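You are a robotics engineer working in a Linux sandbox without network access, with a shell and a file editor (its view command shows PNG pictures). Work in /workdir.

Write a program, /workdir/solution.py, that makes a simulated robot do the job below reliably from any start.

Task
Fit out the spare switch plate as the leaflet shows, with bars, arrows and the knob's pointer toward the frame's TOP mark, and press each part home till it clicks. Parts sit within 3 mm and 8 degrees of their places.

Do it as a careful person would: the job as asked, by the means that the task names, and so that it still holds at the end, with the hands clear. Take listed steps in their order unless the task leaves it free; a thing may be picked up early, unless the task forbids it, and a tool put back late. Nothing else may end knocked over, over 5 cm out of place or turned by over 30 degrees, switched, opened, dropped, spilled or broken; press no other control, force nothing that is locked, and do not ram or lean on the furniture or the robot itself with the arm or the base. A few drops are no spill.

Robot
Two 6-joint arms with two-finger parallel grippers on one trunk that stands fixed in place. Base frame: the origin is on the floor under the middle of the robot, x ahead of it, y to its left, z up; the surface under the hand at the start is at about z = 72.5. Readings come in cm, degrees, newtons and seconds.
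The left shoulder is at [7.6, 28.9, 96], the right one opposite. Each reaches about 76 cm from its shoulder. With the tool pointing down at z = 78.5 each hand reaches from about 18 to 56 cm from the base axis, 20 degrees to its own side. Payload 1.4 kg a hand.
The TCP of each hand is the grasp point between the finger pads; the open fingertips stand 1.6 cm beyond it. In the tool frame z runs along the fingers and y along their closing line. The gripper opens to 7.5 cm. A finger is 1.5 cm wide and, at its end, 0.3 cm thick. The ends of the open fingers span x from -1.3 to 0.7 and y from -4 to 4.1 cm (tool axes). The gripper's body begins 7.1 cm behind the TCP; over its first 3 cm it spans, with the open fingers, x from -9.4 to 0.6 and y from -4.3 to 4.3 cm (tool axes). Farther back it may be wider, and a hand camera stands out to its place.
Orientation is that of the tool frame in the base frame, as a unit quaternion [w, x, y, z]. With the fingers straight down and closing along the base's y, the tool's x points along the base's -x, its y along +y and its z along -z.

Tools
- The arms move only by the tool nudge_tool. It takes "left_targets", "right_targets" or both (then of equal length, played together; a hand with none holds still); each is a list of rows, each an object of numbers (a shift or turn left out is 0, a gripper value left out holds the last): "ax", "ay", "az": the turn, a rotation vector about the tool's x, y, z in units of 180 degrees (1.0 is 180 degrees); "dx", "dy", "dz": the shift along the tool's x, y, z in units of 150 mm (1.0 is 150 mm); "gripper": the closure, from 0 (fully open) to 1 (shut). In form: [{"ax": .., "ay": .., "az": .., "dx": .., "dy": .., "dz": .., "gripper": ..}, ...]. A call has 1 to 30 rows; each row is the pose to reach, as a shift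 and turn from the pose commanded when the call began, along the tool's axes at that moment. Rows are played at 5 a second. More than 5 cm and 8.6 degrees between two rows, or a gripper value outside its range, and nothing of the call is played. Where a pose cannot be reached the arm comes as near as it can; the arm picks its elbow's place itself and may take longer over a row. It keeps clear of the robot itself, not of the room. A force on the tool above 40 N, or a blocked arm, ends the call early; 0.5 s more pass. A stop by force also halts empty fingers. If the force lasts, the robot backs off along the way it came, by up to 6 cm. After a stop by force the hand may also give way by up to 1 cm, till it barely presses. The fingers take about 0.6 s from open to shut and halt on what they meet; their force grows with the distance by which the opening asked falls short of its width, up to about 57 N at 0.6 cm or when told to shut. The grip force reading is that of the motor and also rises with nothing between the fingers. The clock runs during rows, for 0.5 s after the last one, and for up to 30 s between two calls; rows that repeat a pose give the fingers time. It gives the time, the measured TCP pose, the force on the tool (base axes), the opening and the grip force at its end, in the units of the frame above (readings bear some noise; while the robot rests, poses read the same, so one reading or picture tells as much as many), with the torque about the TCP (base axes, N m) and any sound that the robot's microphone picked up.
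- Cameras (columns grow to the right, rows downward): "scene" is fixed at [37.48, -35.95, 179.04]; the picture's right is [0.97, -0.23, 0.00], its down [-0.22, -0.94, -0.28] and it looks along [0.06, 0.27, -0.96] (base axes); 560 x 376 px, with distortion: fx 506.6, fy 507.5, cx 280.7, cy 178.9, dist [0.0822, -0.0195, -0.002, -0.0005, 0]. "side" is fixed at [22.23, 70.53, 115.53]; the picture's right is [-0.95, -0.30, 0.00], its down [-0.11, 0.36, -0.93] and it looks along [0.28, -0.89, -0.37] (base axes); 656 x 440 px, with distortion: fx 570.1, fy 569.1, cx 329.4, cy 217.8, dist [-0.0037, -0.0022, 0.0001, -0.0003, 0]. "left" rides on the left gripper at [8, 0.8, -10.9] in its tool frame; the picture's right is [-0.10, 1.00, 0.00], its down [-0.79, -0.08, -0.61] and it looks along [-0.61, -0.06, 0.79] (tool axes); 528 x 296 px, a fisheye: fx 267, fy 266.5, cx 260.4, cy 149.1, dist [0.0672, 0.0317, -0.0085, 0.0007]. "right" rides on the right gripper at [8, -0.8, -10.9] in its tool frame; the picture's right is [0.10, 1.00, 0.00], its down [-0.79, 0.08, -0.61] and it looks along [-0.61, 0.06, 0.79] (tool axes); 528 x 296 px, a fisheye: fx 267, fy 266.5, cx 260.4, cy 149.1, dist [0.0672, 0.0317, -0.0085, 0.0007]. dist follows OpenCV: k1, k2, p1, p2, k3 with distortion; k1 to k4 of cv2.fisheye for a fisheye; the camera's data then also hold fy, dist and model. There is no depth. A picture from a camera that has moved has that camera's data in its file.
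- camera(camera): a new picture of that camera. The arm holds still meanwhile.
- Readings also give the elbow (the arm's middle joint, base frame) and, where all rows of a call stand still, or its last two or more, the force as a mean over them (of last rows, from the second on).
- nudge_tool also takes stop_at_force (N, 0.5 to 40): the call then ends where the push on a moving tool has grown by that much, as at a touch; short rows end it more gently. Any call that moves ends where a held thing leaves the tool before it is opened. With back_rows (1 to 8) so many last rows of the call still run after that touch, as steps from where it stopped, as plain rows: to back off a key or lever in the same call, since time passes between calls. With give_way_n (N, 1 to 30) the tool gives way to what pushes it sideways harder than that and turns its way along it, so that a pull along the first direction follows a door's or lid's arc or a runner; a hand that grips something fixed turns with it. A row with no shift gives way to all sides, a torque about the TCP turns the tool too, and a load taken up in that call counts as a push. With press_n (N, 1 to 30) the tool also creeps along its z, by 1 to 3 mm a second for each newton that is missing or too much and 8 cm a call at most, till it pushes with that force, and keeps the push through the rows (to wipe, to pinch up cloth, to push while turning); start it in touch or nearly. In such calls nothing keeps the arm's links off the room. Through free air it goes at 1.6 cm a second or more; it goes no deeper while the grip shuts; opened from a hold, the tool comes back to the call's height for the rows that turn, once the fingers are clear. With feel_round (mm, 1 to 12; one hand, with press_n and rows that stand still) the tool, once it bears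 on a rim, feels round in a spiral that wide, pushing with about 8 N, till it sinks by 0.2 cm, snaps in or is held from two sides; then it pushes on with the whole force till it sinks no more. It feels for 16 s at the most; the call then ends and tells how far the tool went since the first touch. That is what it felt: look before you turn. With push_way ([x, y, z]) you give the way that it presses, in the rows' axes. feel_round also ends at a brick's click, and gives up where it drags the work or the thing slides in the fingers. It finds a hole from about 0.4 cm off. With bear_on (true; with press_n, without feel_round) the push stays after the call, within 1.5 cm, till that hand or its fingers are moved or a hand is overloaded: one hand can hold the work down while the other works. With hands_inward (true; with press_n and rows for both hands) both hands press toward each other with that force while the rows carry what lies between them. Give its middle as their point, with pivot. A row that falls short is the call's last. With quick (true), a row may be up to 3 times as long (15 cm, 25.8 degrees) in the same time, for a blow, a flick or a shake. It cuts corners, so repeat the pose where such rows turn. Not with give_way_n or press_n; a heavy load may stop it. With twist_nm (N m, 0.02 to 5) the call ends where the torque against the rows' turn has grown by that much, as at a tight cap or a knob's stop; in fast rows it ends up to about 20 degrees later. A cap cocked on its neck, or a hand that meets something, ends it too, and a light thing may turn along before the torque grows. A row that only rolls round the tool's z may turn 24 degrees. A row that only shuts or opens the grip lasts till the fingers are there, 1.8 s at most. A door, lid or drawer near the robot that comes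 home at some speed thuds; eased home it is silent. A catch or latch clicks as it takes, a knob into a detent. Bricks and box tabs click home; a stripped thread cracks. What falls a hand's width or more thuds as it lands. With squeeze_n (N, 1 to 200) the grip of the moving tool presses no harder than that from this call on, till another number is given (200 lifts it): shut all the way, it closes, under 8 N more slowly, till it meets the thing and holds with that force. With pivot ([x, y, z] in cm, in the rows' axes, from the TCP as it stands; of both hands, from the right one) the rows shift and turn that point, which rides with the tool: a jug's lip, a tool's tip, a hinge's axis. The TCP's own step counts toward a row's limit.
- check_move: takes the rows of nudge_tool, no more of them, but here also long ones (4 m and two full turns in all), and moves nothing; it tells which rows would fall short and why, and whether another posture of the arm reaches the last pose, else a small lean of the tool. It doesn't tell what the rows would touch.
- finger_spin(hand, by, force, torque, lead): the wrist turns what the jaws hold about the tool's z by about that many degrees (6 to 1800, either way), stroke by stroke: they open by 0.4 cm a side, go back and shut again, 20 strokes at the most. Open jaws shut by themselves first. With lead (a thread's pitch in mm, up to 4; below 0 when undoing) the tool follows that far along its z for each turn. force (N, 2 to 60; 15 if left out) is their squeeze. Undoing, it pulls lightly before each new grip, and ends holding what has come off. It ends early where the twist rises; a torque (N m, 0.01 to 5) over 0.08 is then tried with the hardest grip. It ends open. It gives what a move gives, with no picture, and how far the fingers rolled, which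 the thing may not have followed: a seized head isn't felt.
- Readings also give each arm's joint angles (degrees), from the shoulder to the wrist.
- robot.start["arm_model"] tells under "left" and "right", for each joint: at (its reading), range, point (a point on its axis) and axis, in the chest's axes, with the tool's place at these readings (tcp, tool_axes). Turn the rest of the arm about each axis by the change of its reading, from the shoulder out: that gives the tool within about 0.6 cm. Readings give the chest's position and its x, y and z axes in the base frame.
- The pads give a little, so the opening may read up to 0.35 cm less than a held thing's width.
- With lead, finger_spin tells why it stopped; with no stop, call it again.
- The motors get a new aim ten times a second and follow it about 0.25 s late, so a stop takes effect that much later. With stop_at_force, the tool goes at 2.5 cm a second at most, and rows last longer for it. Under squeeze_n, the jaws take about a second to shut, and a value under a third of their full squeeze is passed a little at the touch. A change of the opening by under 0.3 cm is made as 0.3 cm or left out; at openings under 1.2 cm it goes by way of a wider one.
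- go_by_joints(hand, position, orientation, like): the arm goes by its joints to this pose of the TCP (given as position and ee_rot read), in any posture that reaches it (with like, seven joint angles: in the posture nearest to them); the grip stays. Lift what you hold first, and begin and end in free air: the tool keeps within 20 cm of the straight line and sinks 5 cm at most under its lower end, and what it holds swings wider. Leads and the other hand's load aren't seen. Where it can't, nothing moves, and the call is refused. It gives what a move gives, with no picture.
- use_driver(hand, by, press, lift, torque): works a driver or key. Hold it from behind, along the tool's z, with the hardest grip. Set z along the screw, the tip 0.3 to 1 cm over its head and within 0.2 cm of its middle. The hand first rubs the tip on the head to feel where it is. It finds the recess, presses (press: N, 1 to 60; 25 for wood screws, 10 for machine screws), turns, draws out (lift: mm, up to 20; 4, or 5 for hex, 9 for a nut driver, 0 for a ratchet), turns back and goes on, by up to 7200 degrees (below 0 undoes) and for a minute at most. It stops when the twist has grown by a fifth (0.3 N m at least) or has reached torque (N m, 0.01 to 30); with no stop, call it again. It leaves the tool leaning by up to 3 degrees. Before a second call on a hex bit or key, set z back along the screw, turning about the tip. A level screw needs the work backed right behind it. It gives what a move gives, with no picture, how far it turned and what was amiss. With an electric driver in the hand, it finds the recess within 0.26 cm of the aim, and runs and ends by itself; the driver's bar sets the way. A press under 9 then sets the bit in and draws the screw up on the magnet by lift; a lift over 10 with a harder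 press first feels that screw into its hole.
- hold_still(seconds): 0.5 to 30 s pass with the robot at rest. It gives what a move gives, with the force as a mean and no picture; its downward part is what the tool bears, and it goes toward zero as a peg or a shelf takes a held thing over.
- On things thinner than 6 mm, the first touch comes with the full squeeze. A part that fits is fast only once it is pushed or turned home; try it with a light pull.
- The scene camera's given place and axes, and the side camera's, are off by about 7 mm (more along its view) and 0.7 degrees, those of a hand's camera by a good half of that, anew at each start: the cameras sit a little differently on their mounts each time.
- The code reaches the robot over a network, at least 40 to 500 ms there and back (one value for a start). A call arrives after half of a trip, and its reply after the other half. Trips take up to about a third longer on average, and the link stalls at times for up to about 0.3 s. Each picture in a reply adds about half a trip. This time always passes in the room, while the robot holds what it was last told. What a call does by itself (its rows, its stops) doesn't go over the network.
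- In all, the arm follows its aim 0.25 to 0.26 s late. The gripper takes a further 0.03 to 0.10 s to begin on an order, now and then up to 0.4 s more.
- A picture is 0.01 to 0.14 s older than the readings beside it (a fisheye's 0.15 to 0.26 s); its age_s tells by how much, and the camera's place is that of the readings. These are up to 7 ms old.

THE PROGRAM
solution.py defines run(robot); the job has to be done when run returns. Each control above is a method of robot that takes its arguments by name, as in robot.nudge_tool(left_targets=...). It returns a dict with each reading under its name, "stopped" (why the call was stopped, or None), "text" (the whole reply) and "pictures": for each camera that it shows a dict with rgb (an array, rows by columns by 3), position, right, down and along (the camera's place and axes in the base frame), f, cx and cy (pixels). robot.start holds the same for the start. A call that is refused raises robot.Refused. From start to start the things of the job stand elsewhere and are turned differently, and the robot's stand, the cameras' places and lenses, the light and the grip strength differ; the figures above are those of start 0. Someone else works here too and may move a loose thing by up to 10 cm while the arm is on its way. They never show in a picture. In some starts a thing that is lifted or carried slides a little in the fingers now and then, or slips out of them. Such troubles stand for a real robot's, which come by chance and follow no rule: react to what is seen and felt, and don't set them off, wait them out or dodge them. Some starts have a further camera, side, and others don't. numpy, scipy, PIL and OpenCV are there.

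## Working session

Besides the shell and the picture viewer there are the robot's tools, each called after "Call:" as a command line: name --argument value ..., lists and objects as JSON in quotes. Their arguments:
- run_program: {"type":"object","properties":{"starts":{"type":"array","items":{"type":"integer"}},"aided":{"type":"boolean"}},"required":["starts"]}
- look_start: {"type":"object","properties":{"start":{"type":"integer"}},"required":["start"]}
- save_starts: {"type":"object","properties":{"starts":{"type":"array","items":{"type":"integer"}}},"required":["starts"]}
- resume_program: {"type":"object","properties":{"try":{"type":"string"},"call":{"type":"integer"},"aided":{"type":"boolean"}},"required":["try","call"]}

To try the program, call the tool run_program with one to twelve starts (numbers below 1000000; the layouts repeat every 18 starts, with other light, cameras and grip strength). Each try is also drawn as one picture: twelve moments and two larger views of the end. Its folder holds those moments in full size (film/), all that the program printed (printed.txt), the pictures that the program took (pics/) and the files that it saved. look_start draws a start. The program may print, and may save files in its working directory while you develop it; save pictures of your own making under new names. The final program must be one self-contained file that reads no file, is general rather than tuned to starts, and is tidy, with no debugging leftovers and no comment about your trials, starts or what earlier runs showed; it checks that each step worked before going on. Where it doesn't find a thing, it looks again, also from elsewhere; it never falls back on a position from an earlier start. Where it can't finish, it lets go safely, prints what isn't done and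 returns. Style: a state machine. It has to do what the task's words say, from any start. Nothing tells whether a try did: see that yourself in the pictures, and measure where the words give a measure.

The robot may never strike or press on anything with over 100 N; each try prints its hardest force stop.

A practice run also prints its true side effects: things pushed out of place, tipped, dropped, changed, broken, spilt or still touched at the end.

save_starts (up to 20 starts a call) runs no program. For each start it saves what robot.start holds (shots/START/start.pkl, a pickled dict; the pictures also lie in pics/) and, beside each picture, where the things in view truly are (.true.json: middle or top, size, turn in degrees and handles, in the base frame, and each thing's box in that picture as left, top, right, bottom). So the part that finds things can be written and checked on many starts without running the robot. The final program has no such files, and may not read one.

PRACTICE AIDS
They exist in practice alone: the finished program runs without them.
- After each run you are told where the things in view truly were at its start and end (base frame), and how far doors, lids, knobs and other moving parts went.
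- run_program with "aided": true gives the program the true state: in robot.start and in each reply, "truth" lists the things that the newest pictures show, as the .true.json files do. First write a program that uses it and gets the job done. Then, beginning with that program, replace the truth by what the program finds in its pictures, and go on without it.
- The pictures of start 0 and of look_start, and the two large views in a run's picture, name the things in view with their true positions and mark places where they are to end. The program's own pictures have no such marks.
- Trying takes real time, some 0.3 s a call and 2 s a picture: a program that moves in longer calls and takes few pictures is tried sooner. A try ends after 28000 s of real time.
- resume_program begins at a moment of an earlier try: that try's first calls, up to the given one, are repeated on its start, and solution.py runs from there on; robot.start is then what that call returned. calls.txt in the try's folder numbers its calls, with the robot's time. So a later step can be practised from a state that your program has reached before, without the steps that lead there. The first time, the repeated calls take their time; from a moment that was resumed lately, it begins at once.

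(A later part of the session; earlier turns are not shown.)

```bash
cd /workdir; cat src/p6*
```

```text
# ---------------------------------------------------------------- what stands where

DOWN = turn('y', 180)
PARKED = [np.array([58.0, 0, 103, 74, 0, 0]), np.array([90.0, 0, 103, 74, 0, 0])]
SEATED = sigmas(0.04, 0.04, 0.04, 0.3, 0.3, 0.4)
STEADY, IN_GRIP, SLIPPED = (0.08, 0.08, 0.08, 1, 1, 1), (0.2, 0.1, 0.2, 1.2, 1.2, 1.2), (0.5, 0.15, 0.5, 2, 10, 2)
IN_LINE, LOOSE = sigmas(0.02, 0.02, 0.4, 1.5, 1.5, 3), sigmas(0.15, 0.15, 0.4, 3, 3, 3)
PRESS = (5, 11, 16, 20, 24, 27, 30, 33)
Held = collections.namedtuple('Held', 'arm name T width')


def clear_of_stand(T):
    """Whether the gripper keeps away from the shelf that the robot stands on."""
    corners = xf(T, HAND.corners)
    return ((corners[..., 0] > 18) | (corners[..., 2] > 97)).all(-1)


def share_found(bodies):
    """The share of the bodies' edges that a fit has found; a few edges count for little."""
    return sum(body.match * body.points for body in bodies) / (sum(body.points for body in bodies) + 5)


class Bench:
    """The robot's two arms, and the poses of the things as its cameras last showed them."""

    def __init__(self, robot):
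        self.robot, self.rig = robot, Rig()
        self.arms = {hand: Arm(robot, self.rig, hand) for hand in SHOULDERS}
        self.things, self.seated, self.refuted, self.table_colours = {}, [], [], {}
        self.held, self.scene_error = None, np.eye(4)

    def relief(self, *but):
        return Relief([(SHAPES[name], T) for name, T in self.things.items() if name not in but])

    def middle(self, name):
        return xf(self.things[name], SHAPES[name].centre)

    # moving through free air

    def route(self, arm, q):
        """Dense postures to a posture: up, over the things by the joints, and down."""
        poses, relief = self.rig.tool(arm.hand, np.linspace(arm.aim, q, 80)), self.relief()
        gap = np.minimum(relief.tool_gap(poses, 7.5, 1.5), relief.tool_gap(poses, 2.5, 1.5))
        if self.held and self.held.arm is arm:
            gap = np.minimum(gap, relief.gap(xf(poses @ self.held.T, thinned(SHAPES[self.held.name].edge, 0.5)), 1.5))
        steps = np.arange(len(poses))
        lift = np.max(1.3 - gap - 0.1 * np.maximum(np.abs(steps - steps[:, None]) - 8, 0), axis=1, initial=0)
        over = pose(p=lift[:, None] * UP) @ poses
        return np.vstack([arm.straight(poses[0], over[0]), self.rig.joints(arm.hand, over), arm.straight(over[-1], poses[-1])])

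    def go(self, arm, q, opening=None):
        path = paced(arm.hand, self.route(arm, q), 2.2 if self.held else 3.0, 7.5)
        arm.play(np.vstack([path, q, q]), opening)

    def park(self, arm, k=0):
        q = PARKED[k] * [np.sign(SHOULDERS[arm.hand][1]), 1, 1, 1, 1, 1]
        if np.abs(q - arm.aim).max() > 5:
            self.go(arm, q)

    def travel(self, arm, q, opening=None):
        """Takes an arm to a posture, after the other arm has made way."""
        for other in self.arms.values():
            if other is not arm and other.aim[0] * np.sign(SHOULDERS[other.hand][1]) < 45:
                self.park(other)
        self.go(arm, q, opening)

    def viewpoint(self, point, arms, distance=19.0, heading=None, steepness=60):
        """The arm and the posture from which a hand camera has the best view of a point."""
        yaw, pitch, lean, offset, away = np.array(list(itertools.product(
            range(-135, 136, 15), range(-30, 51, 10), (0, -40, 40), (0, 8), distance + np.arange(0, 40, 3)))).T
        options, relief = [], self.relief()
        for arm in arms:
            tools = turn('z', yaw) @ turn('x', lean) @ turn('y', -pitch) @ DOWN
            cameras = tools @ self.rig.errors(arm.hand)[2]
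            sight = (cameras @ turn('x', offset))[:, :3, 2]
            tools[:, :3, 3] = point - sight * away[:, None] - cameras[:, :3, 3]
            q = self.rig.joints(arm.hand, tools)
            slope = np.degrees(np.arcsin(-sight[:, 2]))
            cost = away + 0.15 * np.abs(slope - steepness) + 0.1 * np.abs(lean) + 0.01 * np.abs(q - arm.aim).sum(1)
            cost += 0.3 * np.maximum(38 - q[:, 2], 0)
            cost += np.maximum(40 - slope, 0) ** 2 / 40 if heading is None else 0.2 * np.abs(yaw - heading)
            good = np.flatnonzero((leeway(q) > 6) & clear_of_stand(tools) & (tools[:, 2, 3] > TABLE + 6.5))
            good = good[relief.tool_gap(tools[good], 7.5, 1.5) > 2]
            options += [(cost[k], arm, q[k]) for k in good]
        if not options:
            raise Trouble('no hand camera can see the place')
        return min(options, key=lambda option: option[0])[1:]

    def fingertips(self, name, point, opening, skew):
        """The arm, the tool's pose and its point of touch that are best for pressing at a point of a part's seat."""
        seat = seat_of(name, self.things)
        yaw, pitch = np.array([(yaw, pitch) for yaw in range(0, 360, 10) if min(yaw % 180, -yaw % 180) <= skew
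                               for pitch in (-32, -24, -16, -8, 8, 16, 24, 32, 40)]).T
        touches = np.c_[np.where(pitch > 0, 0.65, -0.55), 0 * pitch, np.full(len(pitch), TIP)]
        tools = seat @ shift(*point) @ turn('z', yaw) @ turn('y', -pitch) @ DOWN @ pose(p=-touches)
        relief = Relief([(SHAPES[other], T) for other, T in {**self.things, name: seat}.items()])
        gaps, options = relief.tool_gap(shift(z=0.5) @ tools, opening, 0.4), []
        for arm, k in itertools.product(self.arms.values(), np.flatnonzero((gaps > 0.2) & clear_of_stand(tools))):
            q = self.rig.joints(arm.hand, tools[k])
            aim = pushing(arm.hand, q, touches[k], -30 * UP)
            slack = leeway(np.array([q, aim, self.rig.joints(arm.hand, shift(z=4) @ tools[k])])).min()
            cost = (pitch[k] / 25) ** 2 + np.abs(aim - q)[3:].sum() / 15 + max(16 - slack, 0) ** 2 / 40 + 5 * max(0.45 - gaps[k], 0)
            options += [(cost + 0.01 * np.abs(q - arm.aim).sum(), arm, tools[k], touches[k])] * int(slack > 3)
        if not options:
            raise Trouble('no hand can press there')
        return min(options, key=lambda option: option[0])[1:]

    # looking

    def picture(self, camera):
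        """A picture is older than the readings, so the arm that bears the camera first comes to rest."""
        self.arms.get(camera, self.arms['left']).rest()
        return View(self.robot.camera(camera=camera)['pictures'][camera])

    def sort_colours(self, camera, view):
        if camera not in self.table_colours:
            self.table_colours[camera] = view.table_colour()
        view.sort_colours(self.table_colours[camera])

    def scene_view(self):
        view = self.picture('scene')
        view.T = view.T @ self.scene_error
        for hand, arm in self.arms.items():
            for shape, T in gripper(arm.tool, 7.5) + list(zip(LINKS, links(hand, arm.q))):
                view.hidden |= view.outline(shape, T, 8)
        self.sort_colours('scene', view)
        return view

    def level_scene(self, view):
        """Corrects the scene camera's pose by the things that lie flat in its picture."""
        given = view.T
        bodies = {name: Body(SHAPES[name], T, ON_TABLE) for name, T in self.things.items()}
        fit(view, list(bodies.values()), sigmas(0.5, 0.5, 1.0, 0.5, 0.5, 0.5), (2.5, 2, 1.5, 1.5))
        self.scene_error = self.scene_error @ inv(given) @ view.T
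        self.things.update({name: body.T for name, body in bodies.items()})

    def recheck(self, view):
        """Forgets the loose things that the scene camera plainly shows to be gone."""
        for name in set(self.things) - {'frame', *self.seated}:
            shape, T = SHAPES[name], self.things[name]
            if view.shows(view.pixels(xf(T, shape.corners)), 8).all():
                find = best_turn(view, Body(shape, T, ON_TABLE), backdrop(view, self.things, name)[0])
                LOG.append(('recheck', name, round(float(find.merit), 2), round(float(apart(T, find.body.T)[0]), 2)))
                if find.merit < STILL_THERE or apart(T, find.body.T)[0] > 1:
                    del self.things[name]

    def hand_view(self, arm):
        """A picture of a hand camera, at the pose that the rig expects, with the gripper masked."""
        view = self.picture(arm.hand)
        self.rig.move_on(arm.hand, arm.q)
        view.T, _, view.prior = self.rig.expect(functools.partial(self.rig.camera, arm.hand, arm.q))
        for shape, T in fingers(arm.tool, arm.opening):
            view.hidden |= view.outline(shape, T, 3)
        view.hidden[int(0.79 * view.size[1]):] = 1
        self.sort_colours(arm.hand, view)
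        return view

    def anchors(self, but=None):
        """The frame and what sits in it."""
        return [Body(SHAPES[name], self.things[name], None if name == 'frame' else SEATED)
                for name in ['frame'] + self.seated if name != but]

    def refine(self, arm, view, bodies, guess):
        """Fits the hand camera and the bodies together; the rig learns from it if their edges were found."""
        information = fit(view, bodies, view.prior, (3, 2, 1.5), guess)
        good = share_found(bodies) > 0.5
        if good:
            self.rig.learn(functools.partial(self.rig.camera, arm.hand, arm.q), view.T, information)
        return good

    def bearing(self, arm, view, anchors, others=()):
        """The share of the anchors' edges that can be found in a hand camera's picture, and the camera's pose for that."""
        expected, guess, tries = view.T, None, []
        while len(tries) < 4:
            fit(view, anchors + list(others), view.prior, (4, 3, 2, 1.5), guess)
            tries.append((share_found(anchors), view.T))
            view.T = expected
            if tries[-1][0] > 0.78:
                break
            if len(tries) > 1 and max(match for match, _ in tries) < 0.5:
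                self.rig.doubt(arm.hand)
                view.prior = self.rig.expect(functools.partial(self.rig.camera, arm.hand, arm.q))[2]
            guess = inv(seek(view, anchors, list(others), expected, view.prior / 1.5)) @ expected
        LOG.append(('bearing', [round(float(t[0]), 2) for t in tries], sum(b.points for b in anchors)))
        return max(tries, key=lambda entry: entry[0])

    def measure_mount(self, arm):
        """Finds how the hand camera sits on the tool, from the outline of the fingers."""
        def model(x):
            return self.rig.errors(arm.hand, x)[2]

        for opening, reaches in ((7.5, (14, 10, 6, 4, 3, 2, 2)), (2.0, (7, 5, 3, 2, 2)), (4.5, (5, 3, 2, 2))):
            arm.grip(opening)
            view = self.picture(arm.hand)
            view.T, _, prior = self.rig.expect(model)
            body = Body(FingerOutline(arm.opening), np.eye(4))
            information = fit(view, [body], prior, reaches)
            if body.match > 0.5:
                self.rig.learn(model, view.T, information)

    def sight_frame(self, arm, heading, steepness):
        """Looks at the frame, to learn the arm's errors. Tells whether it was seen."""
        frame = self.things['frame']
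        self.travel(*self.viewpoint(frame[:3, 3] + FRAME_TOP * UP, [arm], 22.0, heading, steepness), 7.5)
        view = self.hand_view(arm)
        match, camera = self.bearing(arm, view, self.anchors())
        return match > 0.68 and self.refine(arm, view, self.anchors(), camera)

    def observe(self, arm, name, afresh):
        """Measures a loose thing, where it is taken to be, with a hand camera. Tells whether it is there.

        Afresh, it may also lie on another side or prove to be one of the things that look like it.
        """
        view, body, middle = self.hand_view(arm), Body(SHAPES[name], self.things[name], ON_TABLE), self.middle(name)
        others, odds = backdrop(view, self.things, name)
        options = [(name, best_fit(view, body, others, odds, sigmas(0.5, 0.5, 0.003, 0.02, 0.02, 18 / body.shape.radius)))]
        if afresh:
            group = next(group for group in SEARCH_ORDER if name in group)
            options += [(other, identify(view, other, middle[:2], self.things, others, odds, True))
                        for other in group if other not in self.seated]
        found, find = max((option for option in options if option[0] == name or option[1].merit > FOUND), key=lambda option: option[1].merit)
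        LOG.append(('observe', name, [(o[0], round(float(o[1].merit), 2), round(float(o[1].body.match), 2)) for o in options]))
        del self.things[name]
        if find.merit > STILL_THERE or find.body.match > 0.8:
            self.measure_around(arm, view, found, find)
        else:
            self.refuted.append(middle)
        return name in self.things

    def measure_around(self, arm, view, name, find):
        """Fits a found thing together with those round it that are where they should be."""
        expected, view.T = view.T, find.camera
        bodies = {other: Body(SHAPES[other], T, ON_TABLE) for other, T in self.things.items()
                  if other != name and np.linalg.norm(self.middle(other) - xf(find.body.T, find.body.shape.centre)) < 9 + SHAPES[other].radius}
        fit(view, [Body(find.body.shape, find.body.T, measured=False), *bodies.values()], None, (6, 4, 2.5, 1.5))
        for other, body in bodies.items():
            body.measured = body.match > 0.7 and body.points > 30
        LOG.append(('around', [(o, round(float(b.match), 2), b.points) for o, b in bodies.items()]))
        bodies[name], view.T = find.body, expected
        self.refine(arm, view, list(bodies.values()), find.camera)
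        LOG.append(('camera', werr(expected, view.T)))
        correction = self.rig.camera(arm.hand, arm.q) @ inv(view.T)
        self.things.update({other: correction @ body.T for other, body in bodies.items()
                            if body.measured and other not in ['frame', *self.seated]})

    def align_with(self, arm, name):
        """Learns the arm's errors from a loose thing that has just been measured."""
        bodies = [Body(SHAPES[other], T, measured=other == name) for other, T in self.things.items()]
        self.refine(arm, self.hand_view(arm), bodies, None)

    def held_body(self, spread):
        """The held thing as a body that a fit may move. A picture tells little of how far away a small one is."""
        arm, name, T, _ = self.held
        prior = sigmas(*np.multiply(spread, (1, 1, 0.2 if name in CAPS else 1, 1, 1, 1)))
        return Body(SHAPES[name], arm.tool @ T, prior, arm.tool @ shift(z=1) @ turn('y', -33), held=True)

    def measure_held(self):
        """Measures how the held thing sits in the fingers. Gives how far it has moved there, or None if it is not seen."""
        arm, name, before, _ = self.held
        view, shape = self.hand_view(arm), SHAPES[name]
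        finds = [best_fit(view, body, [], view.odds, body.prior) for body in map(self.held_body, (IN_GRIP, SLIPPED))]
        find = finds[int(finds[1].merit > finds[0].merit + 0.12)]
        LOG.append(('held', [round(float(t[0]), 2) for t in finds], between(arm.tool, find.body.T @ inv(before)) * [1, 1, 1, 57.3, 57.3, 57.3], arm.opening))
        if find.merit < STILL_THERE and find.body.match < OUTLINED:
            return None
        self.held = self.held._replace(T=inv(arm.tool) @ find.body.T)
        return np.linalg.norm(xf(self.held.T, shape.corners) - xf(before, shape.corners), axis=1).mean()

    def watch(self, arm):
        """Measures the held thing and the frame against each other. Tells whether both were seen."""
        view, anchors, shape = self.hand_view(arm), self.anchors(), SHAPES[self.held.name]
        match, camera = self.bearing(arm, view, anchors, [Body(shape, arm.tool @ self.held.T, held=True, measured=False)])
        body = self.held_body(STEADY)
        good = match > 0.55 and self.refine(arm, view, [body] + anchors, camera)
        if good:
            self.held = self.held._replace(T=self.rig.errors(arm.hand)[2] @ inv(view.T) @ body.T)
        LOG.append(('watch', good, round(float(body.match), 2), body.points, [(round(float(b.match), 2), b.points) for b in anchors if b.points]))
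        return good and body.match > OUTLINED

    def inspect(self, arm, name):
        """Measures a part that has been let go in its place, against the frame. Tells whether it is there."""
        view, anchors, shape = self.hand_view(arm), self.anchors(name), SHAPES[name]
        expected, (match, view.T) = view.T, self.bearing(arm, view, anchors, [Body(shape, self.things[name], measured=False)])
        *_, height, _, _, yaw = off_seat(name, self.things, self.things[name])
        in_line = seat_of(name, self.things) @ twist(np.array([0, 0, np.clip(height, 0, FITS[name].caught), 0, 0, yaw]))
        finds = [best_fit(view, Body(shape, T, prior), anchors, view.odds, prior) for T, prior in ((in_line, IN_LINE), (self.things[name], LOOSE))]
        find = finds[int(finds[1].merit > finds[0].merit + 0.12)]
        LOG.append(('in line or loose', [(round(float(f.merit), 2), round(float(f.body.match), 2)) for f in finds], *[off_seat(name, self.things, f.body.T) * [1, 1, 1, 57.3, 57.3, 57.3] for f in finds]))
        view.T = expected
        there = match > 0.55 and self.refine(arm, view, [find.body] + anchors, find.camera)
        there &= find.merit > STILL_THERE or find.body.match > 0.6
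        LOG.append(('inspect', name, round(float(find.merit), 2), round(float(find.body.match), 2), find.body.points, off_seat(name, self.things, find.body.T) * [1, 1, 1, 57.3, 57.3, 57.3]))
        if there:
            self.things[name] = find.body.T
        return there
```

```bash
cd /workdir; cat src/p5.py; cat src/p1b.py
```

```text
# ---------------------------------------------------------------- the arms

class Rig:
    """Kalman filter on the errors of the robot, in a world that is tied to the frame.

    The robot's stand has a shift and a turn. Each arm has joint offsets, a shift of its shoulder, a twist of its
    camera, and further joint offsets that hold only near one posture.
    """
    JOINTS, SHOULDER, MOUNT, LOCAL = np.arange(6), np.arange(6, 9), np.arange(9, 15), np.arange(15, 21)
    LOCAL_SPREAD = np.array([0.1, 0.15, 0.2, 0.25, 0.3, 0.3])
    FIRST = {'left': 3, 'right': 24}

    def __init__(self):
        arm = np.r_[0.7, 1.2, 1.5, 2.5, 2.0, 2.5, 0.7, 0.5, 0.35, 0.25, 0.25, 0.45, [0.008] * 3, self.LOCAL_SPREAD]
        self.x, self.P = np.zeros(45), np.diag(np.r_[1.8, 1.8, 0.5, arm, arm] ** 2)
        self.postures = {}

    def errors(self, hand, x=None):
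        """Pose of the arm's base, offsets of its joints, and the camera's pose on the tool."""
        x = self.x if x is None else x
        own = x[self.FIRST[hand]:]
        base = shift(x[0], x[1]) @ turn('z', x[2]) @ pose(p=own[self.SHOULDER])
        return base, own[self.JOINTS] + own[self.LOCAL], MOUNTS[hand] @ twist(own[self.MOUNT])

    def tool(self, hand, q, x=None):
        base, offsets, _ = self.errors(hand, x)
        return base @ forward(hand, q + offsets)

    def camera(self, hand, q, x=None):
        return self.tool(hand, q, x) @ self.errors(hand, x)[2]

    def joints(self, hand, T):
        """The joint angles to ask for, to bring the tool truly to these poses."""
        base, offsets, _ = self.errors(hand)
        return joints(hand, inv(base) @ T) - offsets

    def move_on(self, hand, q):
        """Forgets as much of the local offsets as the posture has changed."""
        kept = 0.9 * np.exp(-np.linalg.norm(q - self.postures.get(hand, q)) / 30)
        self.postures[hand], local = q, self.FIRST[hand] + self.LOCAL
        self.x[local] *= kept
        self.P[local] *= kept
        self.P[:, local] *= kept
        self.P[local, local] += (1 - kept ** 2) * self.LOCAL_SPREAD ** 2

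    def doubt(self, hand):
        """Allows for larger local offsets than usual."""
        local = self.FIRST[hand] + self.LOCAL
        self.P[local, local] += (3 * self.LOCAL_SPREAD) ** 2

    def expect(self, model):
        """The pose that a model of the errors gives, its Jacobian and its information."""
        T = model(self.x)
        J = np.array([between(T, model(self.x + step)) for step in 1e-4 * np.eye(len(self.x))]).T / 1e-4
        return T, J, np.linalg.inv(J @ self.P @ J.T + 1e-10 * np.eye(6))

    def learn(self, model, T, information):
        """Takes in a pose that was fitted under the model's own prior, and what the picture told of it."""
        _, J, prior = self.expect(model)
        gain = self.P @ J.T @ prior
        for _ in range(3):
            self.x = self.x + gain @ between(model(self.x), T)
        information = information @ np.linalg.inv(np.eye(6) + np.linalg.inv(sigmas(*[0.04] * 3, *[0.12] * 3)) @ information)
        self.P = self.P - gain @ (np.linalg.inv(prior) - np.linalg.inv(prior + information)) @ gain.T


class Trouble(Exception):
    """A step did not work."""


def paced(hand, path, length, angle):
    """As few of a dense path's postures as keep each row within a length and an angle. A nearly straight elbow goes slower."""
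    path = within_limits(path)
    poses, changes = forward(hand, path), np.abs(np.diff(path, axis=0))
    steps = inv(poses[:-1]) @ poses[1:]
    changes[:, 2] *= 1 + np.maximum(42 - path[1:, 2], 0) / 6
    turns = np.maximum(np.degrees(np.linalg.norm(rotvec(steps[:, :3, :3]), axis=1)), changes.max(1))
    costs = np.maximum(np.linalg.norm(steps[:, :3, 3], axis=1) / length, turns / angle)
    spent = np.r_[0, np.cumsum(costs + 1e-9)]
    marks = np.linspace(0, spent[-1], int(spent[-1]) + 2)[1:]
    return np.stack([np.interp(marks, spent, joint) for joint in path.T], 1)


class Arm:
    """One arm. Poses that it takes and gives are true ones, as far as the rig knows."""
    SHAKE = np.outer(np.repeat([0.6, -0.48, 0.36, -0.26, 0.17, -0.09, 0], 2), [0.7, 1, -1, 1, 1, 1])

    def __init__(self, robot, rig, hand):
        self.robot, self.rig, self.hand, self.clicks = robot, rig, hand, 0
        self.note(robot.start)
        self.aim = self.q

    def note(self, reply):
        w, x, y, z = reply[self.hand + '_ee_rot']
        self.q = joints(self.hand, pose(Rotation.from_quat([x, y, z, w]).as_matrix(), reply[self.hand + '_position']))
        self.opening, self.reply = reply[self.hand + '_gripper_width'], reply
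        self.clicks += any(sound in str(reply.get('heard')) for sound in ('snap', 'click'))

    @property
    def tool(self):
        return self.rig.tool(self.hand, self.q)

    @property
    def aimed(self):
        return self.rig.tool(self.hand, self.aim)

    def rest(self):
        """Waits till the arm stands still."""
        for _ in range(6):
            before = self.q
            self.note(self.robot.hold_still(seconds=0.5))
            if np.abs(self.q - before).max() < 0.15:
                break

    def play(self, path, opening=None, lag=3.0):
        """Plays postures as rows. If the arm is stopped or lags too far, it aims at where it has got to."""
        for first in range(0, len(path), 30):
            part = within_limits(np.array(path[first:first + 30]))
            start = forward(self.hand, self.aim)
            rows = [dict(zip(('dx', 'dy', 'dz', 'ax', 'ay', 'az'), (between(start, T) / np.repeat([15, np.pi], 3)).tolist()))
                    for T in forward(self.hand, part)]
            if opening is not None:
                rows = [dict(row, gripper=float(np.clip(1 - opening / 7.5, 0, 1))) for row in rows]
            self.note(self.robot.nudge_tool(**{self.hand + '_targets': rows}))
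            self.aim, stopped = part[-1], self.reply['stopped']
            if not stopped and apart(self.aimed, self.tool)[0] > lag:
                self.rest()
            if stopped or apart(self.aimed, self.tool)[0] > lag:
                self.aim = self.q
                raise Trouble(stopped or f'the {self.hand} arm fell short')

    def straight(self, A, B):
        """Dense postures along the straight way between two poses."""
        return self.rig.joints(self.hand, A @ twist(np.linspace(0, 1, 25)[:, None] * between(A, B)))

    def line(self, *poses, step=2.0, shake=0.0, lag=3.0):
        """Goes straight from pose to pose. A fading shake at the end frees the joints from their friction."""
        legs = [paced(self.hand, self.straight(A, B), step, 5) for A, B in zip((self.aimed,) + poses, poses)]
        self.play(np.vstack(legs + [legs[-1][-1] + shake * self.SHAKE] * bool(shake)), lag=lag)

    def overdone(self, T, point, force):
        """The pose to aim at, for a tool that is held up at the pose T to bear with a force at a point of the room."""
        return self.rig.tool(self.hand, pushing(self.hand, self.rig.joints(self.hand, T), xf(inv(T), point), force))

    def settle(self, T, within=0.3):
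        """Goes the short way to a pose in free air, and takes the place where it comes to rest for its aim."""
        for _ in range(4):
            self.line(T, step=1.2, shake=0.9)
            self.rest()
            self.aim = self.q
            miss = apart(T, self.tool)[0]
            LOG.append(('settle', (T - self.tool)[:3, 3]))
            if not within < miss < 1:
                break

    def relax(self):
        """Takes back whatever the arm presses with."""
        self.play(paced(self.hand, np.linspace(self.aim, self.q, 25), 2.5, 6))

    def press(self, point, forces):
        """Presses straight down with a point of the tool, harder and harder till it clicks."""
        clicks = self.clicks
        with contextlib.suppress(Trouble):
            for force in forces:
                aim = pushing(self.hand, self.q, point, -force * UP)
                self.play(paced(self.hand, np.linspace(self.aim, aim, 25), 1.2, 4), lag=np.inf)
                LOG.append(('press', force, xf(self.tool, point), self.reply[self.hand + '_contact_force'], self.clicks - clicks))
                if self.clicks > clicks:
                    break
        with contextlib.suppress(Trouble):
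            self.relax()

    def grip(self, opening):
        self.play([self.aim] * 4, opening)


# ---------------------------------------------------------------- the things of the job

BAY = 2.25
FRAME_TOP = 3.95
BODY = 2.4
FACE = 3.17
BOSS = 3.57
SEAT = FRAME_TOP - BODY
COLOURS = ('blue', 'yellow', 'red')
HALVES, QUARTERS = (0, 180), (0, 90, 180, 270)
HOLES = [(0.0, 1.15, 0.33), (-0.94, -1.0, 0.25), (0.94, -1.0, 0.25)]


def module(bays, body, face):
    return [(box(bays * BAY - 0.48, 3.76, 0, BODY), body), (box(bays * BAY - 0.09, 4.47, BODY, FACE), face)]


def switch(colour):
    return Shape(module(1, 'grey', colour) + [(box(1.22, 3.52, FACE, BOSS), colour)], turns=HALVES, usual=(1, 0, 0))


def rocker(colour):
    return Shape([(box(2.1, 4.4, 0, 0.75), 'black')], [(box(1.74, 1.03, 0.75, 0.753, y=1.38), colour)], turns=HALVES)


def raised(solids, z):
    return [(corners + z * UP, material) for corners, material in solids]


COVER = [(rail, 'black') for rail in ring((24.5, 8.9), (18.26, 4.66), 0, 0.6)]
REST = [(box(13.2, 9.2, 0, 0.38), 'wood')] + [(box(1.2, 9.15, 0.38, 2.8, x=x), 'wood') for x in (-6, 6)]
BOARD = [(box(15, 6.4, 0, 0.9), 'wood')] + [(box(1.05, 3.3, 0.9, 2.1, x=x), 'wood') for x in (-5.2, 0, 5.2)]
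SHAPES = {
    'frame': Shape([(wall, 'grey') for wall in ring((20.4, 7.95), (17.68, 3.9), 0, FRAME_TOP)]
                   + [(box(0.32, 3.9, 0, FRAME_TOP, x=k * BAY), 'grey') for k in (-2, -1, 1, 2, 3)]
                   + [(box(17.68, 3.9, 0, 0.4), 'grey')], [(arrow(1.37, 2.7, 3.66, FRAME_TOP, x=-1.49), 'red')], 0.25, HALVES),
    'rest': Shape(REST, [], 0.3, HALVES),
    'full rest': Shape(REST + raised(COVER, 2.8), [], 0.3, HALVES),
    'board': Shape(BOARD, [], 0.3, HALVES),
    'full board': Shape(BOARD + [(box(2.1, 4.4, 1.68, 2.43, x=x), 'black') for x in (-5.2, 0, 5.2)], [], 0.3, HALVES),
    'cover': Shape(COVER, [], 0.25, HALVES),
    'socket': Shape(module(2, 'grey', 'black'), [(disc(r, FACE, FACE + 0.003, x, y, 12), 'hole') for x, y, r in HOLES],
                    turns=QUARTERS),
    'regulator': Shape(module(2, 'grey', 'black'), [(disc(0.3, FACE, 4.05, sides=12), 'grey'),
                                                    (arrow(0.72, 2.04, 1.38, FACE), 'white')], turns=QUARTERS),
    'blank': Shape(module(1, 'black', 'black'), turns=HALVES, usual=(1, 0, 0)),
    'knob': Shape([(disc(1.18, 0, 1.48, sides=32), 'black')], [(box(0.3, 1.08, 1.48, 1.483, y=0.6), 'white')]),
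    'guard': Shape([(disc(2.0, 0.65, 0.92, sides=40), 'white'), (box(2.1, 0.52, 0.92, 2.0), 'white')]
                   + [(disc(r - 0.03, 0, 0.65, x, y, 8), 'white') for x, y, r in HOLES], [(arrow(0.78, 0.88, 1.72, 0.92), 'red')]),
    **{colour + ' switch': switch(colour) for colour in COLOURS},
    **{colour + ' rocker': rocker(colour) for colour in COLOURS},
}

# How a part goes in. Heights above its place: where it meets the rim, where it is caught, and how low the fingers should take it.
# Its slant (degrees) and offset along x and y at the rim: it dips in with one corner, and then slides till that corner bears.
# A part that goes over its seat has negative slants. Last, the height of the face that the fingertips press, how far they
# are apart, and by how many degrees the line between them may leave the part's y.
Fit = collections.namedtuple('Fit', 'rim caught low slants offsets face opening skew')
FITS = {
    'socket': Fit(BODY, 1.7, 0.9, (4.5, 4.5), (0.3, 0.3), FACE, 0, 90),
    'regulator': Fit(BODY, 1.7, 0.9, (4.5, 4.5), (0.3, 0.3), FACE, 2.0, 90),
    **{colour + ' switch': Fit(BODY, 1.75, 1.2, (7, 4.5), (0.13, 0.3), BOSS, 0, 90) for colour in COLOURS},
    'blank': Fit(BODY, 1.75, 1.2, (7, 4.5), (0.2, 0.3), FACE, 0, 90),
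    'cover': Fit(1.0, 1.6, 1.1, None, None, 0.6, 6.6, 20),
    **{colour + ' rocker': Fit(BOSS - FACE, 0.28, 0.12, (-9, -4.5), (x, 0.45), 0.75, 0, 90)
       for colour, x in zip(COLOURS, (-0.35, -0.35, 0.35))},
    'guard': Fit(0.65, 0.4, 0.1, (0, 6), (0, 0.42), 0.92, 1.8, 20),
    'knob': Fit(0.88, 0.5, 0.1, (0, -4), (0, 0.42), 1.48, 0, 90),
}

# The cover's way in: x, y, z, its slants about y and x, and the force along x, y and z with which it is to bear there.
COVER_WAY = np.array([(0.7, 0.6, 2.6, 2, 10, 0, 0, 0), (0.7, 0.6, 1.0, 2, 10, 0, 0, -3), (-0.2, 0.5, 0.9, 2, 10, -4.5, 0, -1.5),
                      (-0.2, -0.1, 0.85, 1.5, 10, -4, -3, -2), (-0.2, -0.1, 0.7, 1, 9, -2, -2, -3)])

# The leaflet's order, and each part's place on the frame.
LEAFLET = {
    'socket': shift(-3 * BAY, 0, SEAT),
    'regulator': shift(0, 0, SEAT),
    'blue switch': shift(-1.5 * BAY, 0, SEAT),
    'yellow switch': shift(1.5 * BAY, 0, SEAT),
    'red switch': shift(2.5 * BAY, 0, SEAT),
    'blank': shift(3.5 * BAY, 0, SEAT),
    'cover': shift(z=FRAME_TOP),
    'blue rocker': shift(-1.5 * BAY, 0, SEAT + FACE),
    'yellow rocker': shift(1.5 * BAY, 0, SEAT + FACE),
    'red rocker': shift(2.5 * BAY, 0, SEAT + FACE),
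    'guard': shift(-3 * BAY, 0, SEAT + FACE - 0.65),
    'knob': shift(0, 0, SEAT + FACE),
}
CAPS = [name for name in LEAFLET if FITS[name].rim < 1]


def kind(name):
    return name.split()[-1]


def seat_of(name, things):
    return things['frame'] @ LEAFLET[name]


def off_seat(name, things, T):
    """Shift and rotation vector by which a part at this pose is off its seat."""
    return min((between(seat, T) for seat in seat_of(name, things) @ SHAPES[name].twins), key=lambda off: np.abs(off[3:]).sum())


def way_in(name, side):
    """A part's poses, from its seat's: above the rim, on it, slid along it, and in. It comes from one side along y.

    A round fit has no corner to bear on, so the part goes in zigzags; they are wide because friction holds the soft arm back.
    The cover stays slanted, since a finger is in its window; it drops over the modules as it is let go.
    """
    if name == 'cover':
        return np.array([shift(x, side * y, z) @ turn('y', a) @ turn('x', -side * b) for x, y, z, a, b in COVER_WAY[:, :5]])
    rim, _, low, slants, offsets = FITS[name][:5]
    along = np.sign(offsets) * (1, side)
    slant, start = turn('y', -slants[0] * along[0]) @ turn('x', slants[1] * side), along * np.abs(offsets)
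    if offsets[0]:
        slide, hold = (1.6, 0.7) if name in CAPS else (1.4, 0.3)
        slides = [-slide * along]
    else:
        slides, hold = [(1.6 * (-1) ** k, y) for k, y in enumerate(np.linspace(start[1], -start[1], 14))], 0
    return np.array([shift(*start, rim + 1.6) @ slant, *[shift(*place, rim - 0.6) @ slant for place in [start, *slides]],
                     shift(*-hold * along, low - 0.8)])
```

```bash
cd /workdir; cat t43.py; cat off.py; cat x/rec.py; cat src/p3.py
```

```text
exec(open('off.py').read())
import resource
for run,n in (('038_start74',237),('038_start74',260),('035_start38',444),('038_start79',924)):
    job,state=load(run,n); b=job.bench; T=b.things[job.name]
    t=time.time(); p=Plan(b.rig,job.name,b.things,[])
    print(run,n,job.name,state.__name__,xf(T,SHAPES[job.name].centre),'pick',p.first_grip(T) is not None,[len(p.hooks(h,T)[0]) for h in SHOULDERS])
    for k in range(3):
        d=p.drag(T)
        if d is None: print('  none'); continue
        h,tool,way=d; print('  ',h,'tip',xf(tool,TIP*UP),'z',tool[:3,2],'x',tool[:3,0],b.rig.joints(h,tool),way,round(time.time()-t,1),resource.getrusage(0).ru_maxrss/1e3)
"""offline replay: job,state=load('015',114)"""
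import glob,json,os,sys,pickle
for f in sorted(glob.glob('/workdir/src/p*.py'))+['/workdir/x/rec.py']: exec(compile(open(f).read(),f,'exec'))
os.makedirs('/tmp/off',exist_ok=True); os.chdir('/tmp/off')
def load_pic(f):
    d=json.load(open(f[:-4]+'.json')); d['rgb']=cv2.imread(f)[...,::-1].copy(); return d
class Offline:
    class Refused(Exception): pass
    def __init__(s,run,n):
        s.dir=glob.glob(f'/workdir/runs/{run}*')[0]; s.log=pickle.load(open(s.dir+'/rec.pkl','rb'))
        s.base=min(int(os.path.basename(f)[:-4]) for f in glob.glob(s.dir+'/st/*.pkl'))
        cams=[i for i,e in enumerate(s.log) if e[0]=='camera']; files=sorted(glob.glob(s.dir+'/pics/*.png'),key=lambda f:int(os.path.basename(f).split('_')[0]))[-len(cams):]
        s.files=dict(zip(cams,files)); s.k=n-s.base; s.start=next(e[2] for e in s.log[:s.k][::-1]+s.log if 'left_position' in e[2])
    def nudge_tool(s,**kw):
        if s.k>=len(s.log): raise Stop
        if s.log[s.k][0]!='camera': s.k+=1
        return next(e[2] for e in s.log[:s.k][::-1] if 'left_position' in e[2])
    def hold_still(s,**kw):
        if s.k<len(s.log) and s.log[s.k][0]=='hold_still': s.k+=1
        return next(e[2] for e in s.log[:s.k][::-1]+[(0,0,s.start)] if 'left_position' in e[2])
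    def camera(s,camera):
        while s.log[s.k][0]!='camera': s.k+=1
        s.k+=1; assert s.log[s.k-1][1]['camera']==camera; return {'pictures':{camera:load_pic(s.files[s.k-1])}}
def load(run,n):
    r=Offline(run,n); job=Job(Recorder(r)); return job,restore(job,f'{r.dir}/st/{n}.pkl')
def at(run,n):
    """job ready to take the picture of call n"""
    d=glob.glob(f'/workdir/runs/{run}*')[0]; m=max(k for k in (int(os.path.basename(f)[:-4]) for f in glob.glob(d+'/st/*.pkl')) if k<n)
    job,_=load(run,m); r=job.bench.robot.r; r.k=n-1-r.base; job.bench.robot.n=n-1
    for a in job.bench.arms.values(): a.note(next(e[2] for e in r.log[:r.k][::-1]+[(0,0,r.start)] if 'left_position' in e[2])); a.aim=a.q
    return job,job.bench,job.bench.arms.get(r.log[r.k][1]['camera'])
def show(view,items,f='/workdir/v/o.jpg'): cv2.imwrite(f,overlay(view,items))

import pickle, time, os
np.set_printoptions(precision=2,suppress=True,linewidth=200)
S6=np.array([1,1,1,57.3,57.3,57.3])
def flush():
    rc=[l for l in LOG if l[0]=='recheck']
    if rc: print('    recheck',' '.join(f'{l[1]}:{l[2]}/{l[3]}' for l in sorted(rc,key=lambda l:l[2])[:4]))
    for l in LOG:
        if l[0]!='recheck': print('   ',*l)
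    LOG.clear()
def say(*a): flush(); print(*a)
class Recorder:
    """dev only"""
    def __init__(s,robot): s.r=robot; s.start=robot.start; s.Refused=robot.Refused; s.n=0; s.log=[]; s.t=robot.start['t']
    def __getattr__(s,n):
        def call(**kw):
            r=getattr(s.r,n)(**kw); s.n+=1; s.log.append((n,kw,{k:v for k,v in r.items() if k!='pictures'})); s.t=r.get('t',s.t)
            odd={k:v for k,v in r.items() if k not in('t','pictures','text','stopped') and not k.startswith(('left_','right_','chest')) and 'joints allow' not in k and k!='stops so far'}
            if odd and n!='camera': LOG.append(('ODD',s.n,odd))
            return r
        return call
    def save(s): pickle.dump(s.log,open('rec.pkl','wb'))
def bright(img): return (np.clip(img[...,::-1]/255*1.4,0,1)**.75*255).astype(np.uint8)
def overlay(view,items,scale=2):
    im=cv2.resize(bright(view.image),None,fx=scale,fy=scale,interpolation=cv2.INTER_CUBIC); scene=[(s,inv(view.T)@T) for s,T in items]
    for i,(sh,T) in enumerate(scene):
        idx,n=visible_edges(view,scene,i,.3)
        for u in view.project(xf(T,sh.edge[idx])): cv2.circle(im,tuple(np.round(((u+.5)*scale-.5)*8).astype(int)),5,(0,255,0) if i==0 else (0,0,255),-1,cv2.LINE_AA,3)
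    return im
_refine=Bench.refine
def refine(s,arm,view,bodies,*a,**k):
    g=_refine(s,arm,view,bodies,*a,**k); cv2.imwrite(f'o{s.robot.n:04d}.jpg',overlay(view,[(b.shape,b.T) for b in bodies])[:470,150:900]); return g
Bench.refine=refine
_hv=Bench.hand_view
def hand_view(s,arm): s.last=_hv(s,arm); return s.last
Bench.hand_view=hand_view
_mh=Bench.measure_held
def measure_held(s):
    try: return _mh(s)
    finally: cv2.imwrite(f'o{s.robot.n:04d}.jpg',overlay(s.last,[(SHAPES[s.held.name],s.held.arm.tool@s.held.T)])[:470,150:900])
Bench.measure_held=measure_held
def keep(job,state):
    b=job.bench; h=b.held and (b.held.arm.hand,)+tuple(b.held[1:]); os.makedirs('st',exist_ok=True)
    pickle.dump(dict(things=b.things,seated=b.seated,tc=b.table_colours,se=b.scene_error,rig=b.rig.__dict__,held=h,aims={k:a.aim for k,a in b.arms.items()},n=b.robot.n,state=state,
        name=job.name,arm=job.arm and job.arm.hand,way=job.way,counts=job.counts,shunned=[tuple(p) for p in job.shunned]),open(f'st/{b.robot.n}.pkl','wb'))
def restore(job,path):
    d=pickle.load(open(path,'rb')); b=job.bench; b.things.update(d['things']); b.seated,b.table_colours,b.scene_error=d['seated'],d['tc'],d['se']; b.rig.__dict__.update(d['rig'])
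    h=d['held']; b.held=h and Held(b.arms[h[0]],*h[1:]); b.robot.n=d['n']
    for k,a in b.arms.items(): a.aim=d['aims'][k]
    job.name,job.arm,job.way,job.counts,job.shunned=d['name'],b.arms.get(d['arm']),d['way'],d['counts'],[p[:2] for p in d['shunned']]
    if job.name and h: job.plan=Plan(b.rig,job.name,b.things,job.shunned)
    return getattr(job,d['state'])
def werr(A,B):
    """B relative to A in world axes"""
    return np.r_[B[:3,3]-A[:3,3],np.degrees(rotvec(B[:3,:3]@A[:3,:3].T))]
class Stop(Exception): pass
CFG={}
def traced(name):
    f=getattr(Job,name)
    def g(s):
        say(f'[{s.bench.robot.n} t={s.bench.robot.t:.0f} cpu={time.process_time():.0f}] {s.name} {name}'); keep(s,name)
        if name=='recover':
            CFG['troubles']=CFG.get('troubles',99)-1
            if CFG['troubles']<0: raise Stop
        if (s.name,name)==CFG.get('until') or s.counts[name]>CFG.get('repeat',99): raise Stop
        try: return f(s)
        finally: flush()
    g.__name__=name; setattr(Job,name,g)
for _n in [n for n in vars(Job) if n[0]!='_' and callable(getattr(Job,n)) and getattr(Job,n).__code__.co_argcount==1 and n not in ('offset','lies_on_table','misplaced','clicked') and not isinstance(vars(Job)[n],property)]: traced(_n)
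import builtins,re
LINES=[]
AB=dict(calibrate='CAL',choose='',survey='sv',sweep='SWEEP',look='lk',grasp='gr',fetch='FETCH',nudge='NUDGE',carry='ca',set_down='sd',gauge='ga',insert='in',press='pr',check='ck',recover='RECOVER',finish='FIN')
def summary(lines,every=False):
    out=[]; cur=None; line=''
    plain=lambda line: re.fullmatch(r' (sv lk gr ca( sd lk gr ca)?( ga)? in pr \* ck|CAL.0.)',line.split(':',1)[1])
    for l in lines:
        m=re.match(r'\[(\d+) t=(\d+) cpu=(\d+)\] (.*) (\w+)$',l)
        if m:
            n,t,cpu,name,st=m.groups()
            if st=='choose': continue
            if name!=cur:
                if line and (every or not plain(line)): out.append(line)
                cur=name; line=f'{name} @{n}:'
            a=AB.get(st,st); line+=' '+a+(f'({n})' if a.isupper() or line.split().count(a)>=1+(st in('look','grasp','carry')) else '')
        elif l.startswith('    ODD'): line+=' *' if "'snap'" in l else '' if 'left the tool' in l else ' {'+l.strip()[4:70]+'}'
        elif not l.startswith(' '): line+=' <'+l.strip().replace('; the commanded pose is now the measured one','')[:90]+'>'
    return '\n'.join(out+[line])
def run(robot):
    global print
    print=lambda *a: LINES.append(' '.join(map(str,a)))
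    robot=Recorder(robot); job=Job(robot)
    try: job.run(restore(job,'/workdir/runs/%s/st/%d.pkl'%CFG['resume']) if 'resume' in CFG else job.calibrate)
    except Stop: say('STOPPED')
    finally: flush(); robot.save(); open('log.txt','w').write('\n'.join(LINES)+'\n'); builtins.print(summary(LINES))


# ---------------------------------------------------------------- the robot's build

SHOULDERS = {'left': np.array([6.0, 30.0, 96.0]), 'right': np.array([6.0, -30.0, 96.0])}
LIMITS = np.array([[-120, 120], [-88, 118], [24, 175], [-88, 88], [-88, 88], [-118, 118]])
STIFFNESS = np.array([8000, 8000, 8000, 1000, 1000, 1000])  # N cm per radian
WRIST = np.array([4.4, 0.0, 16.63])
UPPER_ARM, FOREARM = 26.4, np.hypot(24.5, 6.0)


def links(hand, q):
    """Poses of the upper arm, forearm, wrist, hand and tool at the joint angles q (degrees)."""
    a = np.moveaxis(np.asarray(q, float), -1, 0)
    upper = pose(p=SHOULDERS[hand]) @ turn('z', a[0]) @ shift(2.0) @ turn('y', a[1])
    fore = upper @ shift(z=UPPER_ARM) @ turn('y', a[2] - 90)
    wrist = fore @ shift(24.5, 0.0, 6.0) @ turn('y', a[3])
    palm = wrist @ shift(7.4) @ turn('z', a[4]) @ turn('x', a[5]) @ turn('y', 90)
    return upper, fore, wrist, palm, palm @ pose(p=WRIST)


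def forward(hand, q):
    return links(hand, q)[-1]


def joints(hand, T):
    """Joint angles for tool poses. Out of reach, the elbow lies beyond its limit."""
    R = T[..., :3, :3]
    x, y, z = np.moveaxis(T[..., :3, 3] - R @ WRIST - SHOULDERS[hand], -1, 0)
    swing = np.degrees(np.arctan2(y, x))
    M = turn('z', -swing)[..., :3, :3] @ R
    pitch = np.arctan2(-M[..., 2, 2], M[..., 0, 2])
    yaw = np.degrees(np.arcsin(np.clip(M[..., 1, 2], -1, 1)))
    N = (turn('z', -yaw) @ turn('y', -np.degrees(pitch)))[..., :3, :3] @ M
    roll = np.degrees(np.arctan2(N[..., 2, 1], N[..., 1, 1]))
    u, v = np.hypot(x, y) - 2.0 - 7.4 * np.cos(pitch), z + 7.4 * np.sin(pitch)
    d = np.clip(np.hypot(u, v), 2, UPPER_ARM + FOREARM - 1e-6)
    lift = 90 - np.degrees(np.arctan2(v, u) + np.arccos((UPPER_ARM ** 2 + d * d - FOREARM ** 2) / (2 * UPPER_ARM * d)))
    elbow = 180 + np.degrees(np.arctan2(6, 24.5) - np.arccos((UPPER_ARM ** 2 + FOREARM ** 2 - d * d) / (2 * UPPER_ARM * FOREARM)))
    return np.stack([swing, lift, elbow, np.degrees(pitch) - lift - elbow + 90, yaw, roll], -1)


def within_limits(q):
    """The nearest postures that the joints allow. An elbow that is too straight is bent about the line to the wrist."""
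    q = q + np.maximum(LIMITS[2, 0] + 1 - q[..., 2:3], 0) * [0, -0.49, 1, -0.51, 0, 0]
    return np.clip(q, LIMITS[:, 0] + 1, LIMITS[:, 1] - 1)


def pushing(hand, q, point, force):
    """The posture to aim at, for an arm that stays in the posture q to press at a point of its tool with a force."""
    levers = (xf(forward(hand, q + 0.01 * np.eye(6)), point) - xf(forward(hand, q), point)) / np.radians(0.01)
    return q + np.degrees(levers @ force / STIFFNESS)


def leeway(q):
    """Degrees left to the nearest joint limit."""
    return np.minimum(q - LIMITS[:, 0], LIMITS[:, 1] - q).min(-1)


def slab(*levels):
    """Convex solid through rectangles (z, x from, x to, y from, y to)."""
    return np.array([[x, y, z] for z, x0, x1, y0, y1 in levels for x in (x0, x1) for y in (y0, y1)]), 'black'


TIP = 1.62
FINGER = Shape([slab((TIP, -0.55, 0.65, 0, 0.3), (-1.1, -2.95, 0.65, 0, 0.8)),
                slab((-1.1, -2.95, 0.65, 0, 0.8), (-3.5, -5.1, 0.65, 0, 1.8)),
                slab((-3.5, -5.1, 0.65, 0, 1.8), (-4.8, -9.4, 0.65, 0, 2.4), (-5.6, -9.4, 0.65, 0, 2.4))], spacing=0.3)
HAND = Shape([slab((-5.6, -9.4, 0.6, -4.3, 4.3), (-10.1, -9.4, 0.6, -4.3, 4.3)),
              slab((-10.1, -7.6, -1.2, -3.2, 3.2), (-21, -7.6, -1.2, -3.2, 3.2)),
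              slab((-11.4, -1.2, 8, -1.5, 1.5), (-12.8, -1.2, 8, -1.5, 1.5)),
              slab((-10.3, 7.2, 10.8, -2.6, 2.6), (-14.0, 7.2, 10.8, -2.6, 2.6))], spacing=1.0)
LINKS = [Shape([slab((-5, -5, 5, -5, 5), (31, -5, 5, -5, 5))], spacing=5),
         Shape([slab((-4, -4, 29, -4.5, 4.5), (10, -4, 29, -4.5, 4.5))], spacing=5),
         Shape([slab((-4, -4, 12, -4.5, 4.5), (9, -4, 12, -4.5, 4.5))], spacing=5)]
MOUNTS = {hand: pose(Rotation.from_matrix(np.array([[-0.098 * s, 0.995, 0], [-0.787, -0.077 * s, -0.612],
                                                    [-0.609, -0.06 * s, 0.791]]).T).as_matrix(), (8.0, 0.78 * s, -10.9))
          for hand, s in (('left', 1), ('right', -1))}


def fingers(T, opening):
    return [(FINGER, T @ np.diag([1.0, s, 1, 1]) @ shift(y=opening / 2)) for s in (1, -1)]


def gripper(T, opening):
    return fingers(T, opening) + [(HAND, T)]


class FingerOutline:
    """The lines of the two fingers that a hand camera sees against the table."""
    solids, centre, radius = [], np.zeros(3), 0
    CORNERS = np.array([[-5.04, 0.185, -3.5], [-0.54, -0.04, 1.39], [0.81, 0.04, 1.42], [0.61, 0.19, 1.78],
                        [0.52, 0.78, -1.13], [0.46, 2.36, -4.77], [0.58, 2.37, -5.21], [0.78, 2.2, -5.38]])
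    STRETCHES = [(0.3, 0.97, 24), (0.15, 0.85, 6), (0.5, 0.5, 1), (0.1, 0.9, 14), (0.06, 0.94, 20), (0.25, 0.75, 4), (0.1, 0.6, 5)]

    def __init__(self, opening):
        corners = self.CORNERS + (0, opening / 2, 0)
        rows = np.array([[(a + (b - a) * t) * (1, s, 1), unit(b - a) * (1, s, 1)] for s in (1, -1)
                         for a, b, stretch in zip(corners, corners[1:], self.STRETCHES) for t in np.linspace(*stretch)])
        self.edge, self.along = rows[:, 0], rows[:, 1]
        self.normals = np.tile([UP, -UP], (len(rows), 1, 1))
```

```bash
cd /workdir; ls runs | tail -30; ls runs/038_start74; ls shots | head -30
```

```text
034_start26
035_start27
035_start28
035_start29
035_start30
035_start31
035_start32
035_start33
035_start34
035_start35
035_start38
035_start44
035_start61
036_start27
036_start34
037_start33
038_start36
038_start39
038_start40
038_start41
038_start42
038_start51
038_start56
038_start62
038_start69
038_start73
038_start74
038_start79
039_start51
040_start51
calls.txt
film
film.png
log.txt
o0025.jpg
o0028.jpg
o0031.jpg
o0034.jpg
o0039.jpg
o0042.jpg
o0045.jpg
o0048.jpg
o0057.jpg
o0062.jpg
o0070.jpg
o0073.jpg
o0082.jpg
o0087.jpg
o0095.jpg
o0099.jpg
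o0101.jpg
o0107.jpg
o0111.jpg
o0117.jpg
o0127.jpg
o0132.jpg
o0137.jpg
o0145.jpg
o0148.jpg
o0150.jpg
o0154.jpg
o0158.jpg
o0165.jpg
o0176.jpg
o0181.jpg
o0186.jpg
o0194.jpg
o0197.jpg
o0199.jpg
o0202.jpg
o0204.jpg
o0208.jpg
o0213.jpg
o0219.jpg
o0231.jpg
o0237.jpg
o0242.jpg
o0260.jpg
o0265.jpg
o0275.jpg
o0280.jpg
o0289.jpg
o0292.jpg
o0301.jpg
o0306.jpg
o0314.jpg
o0317.jpg
o0319.jpg
o0327.jpg
o0331.jpg
o0337.jpg
o0349.jpg
o0357.jpg
o0362.jpg
o0371.jpg
o0374.jpg
o0382.jpg
o0387.jpg
o0395.jpg
o0398.jpg
o0400.jpg
o0404.jpg
o0408.jpg
o0414.jpg
o0426.jpg
o0435.jpg
o0441.jpg
o0450.jpg
o0453.jpg
o0461.jpg
o0467.jpg
o0475.jpg
o0478.jpg
o0486.jpg
o0492.jpg
o0500.jpg
o0503.jpg
o0505.jpg
o0510.jpg
o0515.jpg
o0521.jpg
o0533.jpg
o0932.jpg
o0938.jpg
o0943.jpg
o0948.jpg
o0952.jpg
o0955.jpg
o0958.jpg
pics
printed.txt
rec.pkl
solution.py
st
0
1
10
11
12
13
14
15
16
17
2
3
4
5
6
7
8
9
```

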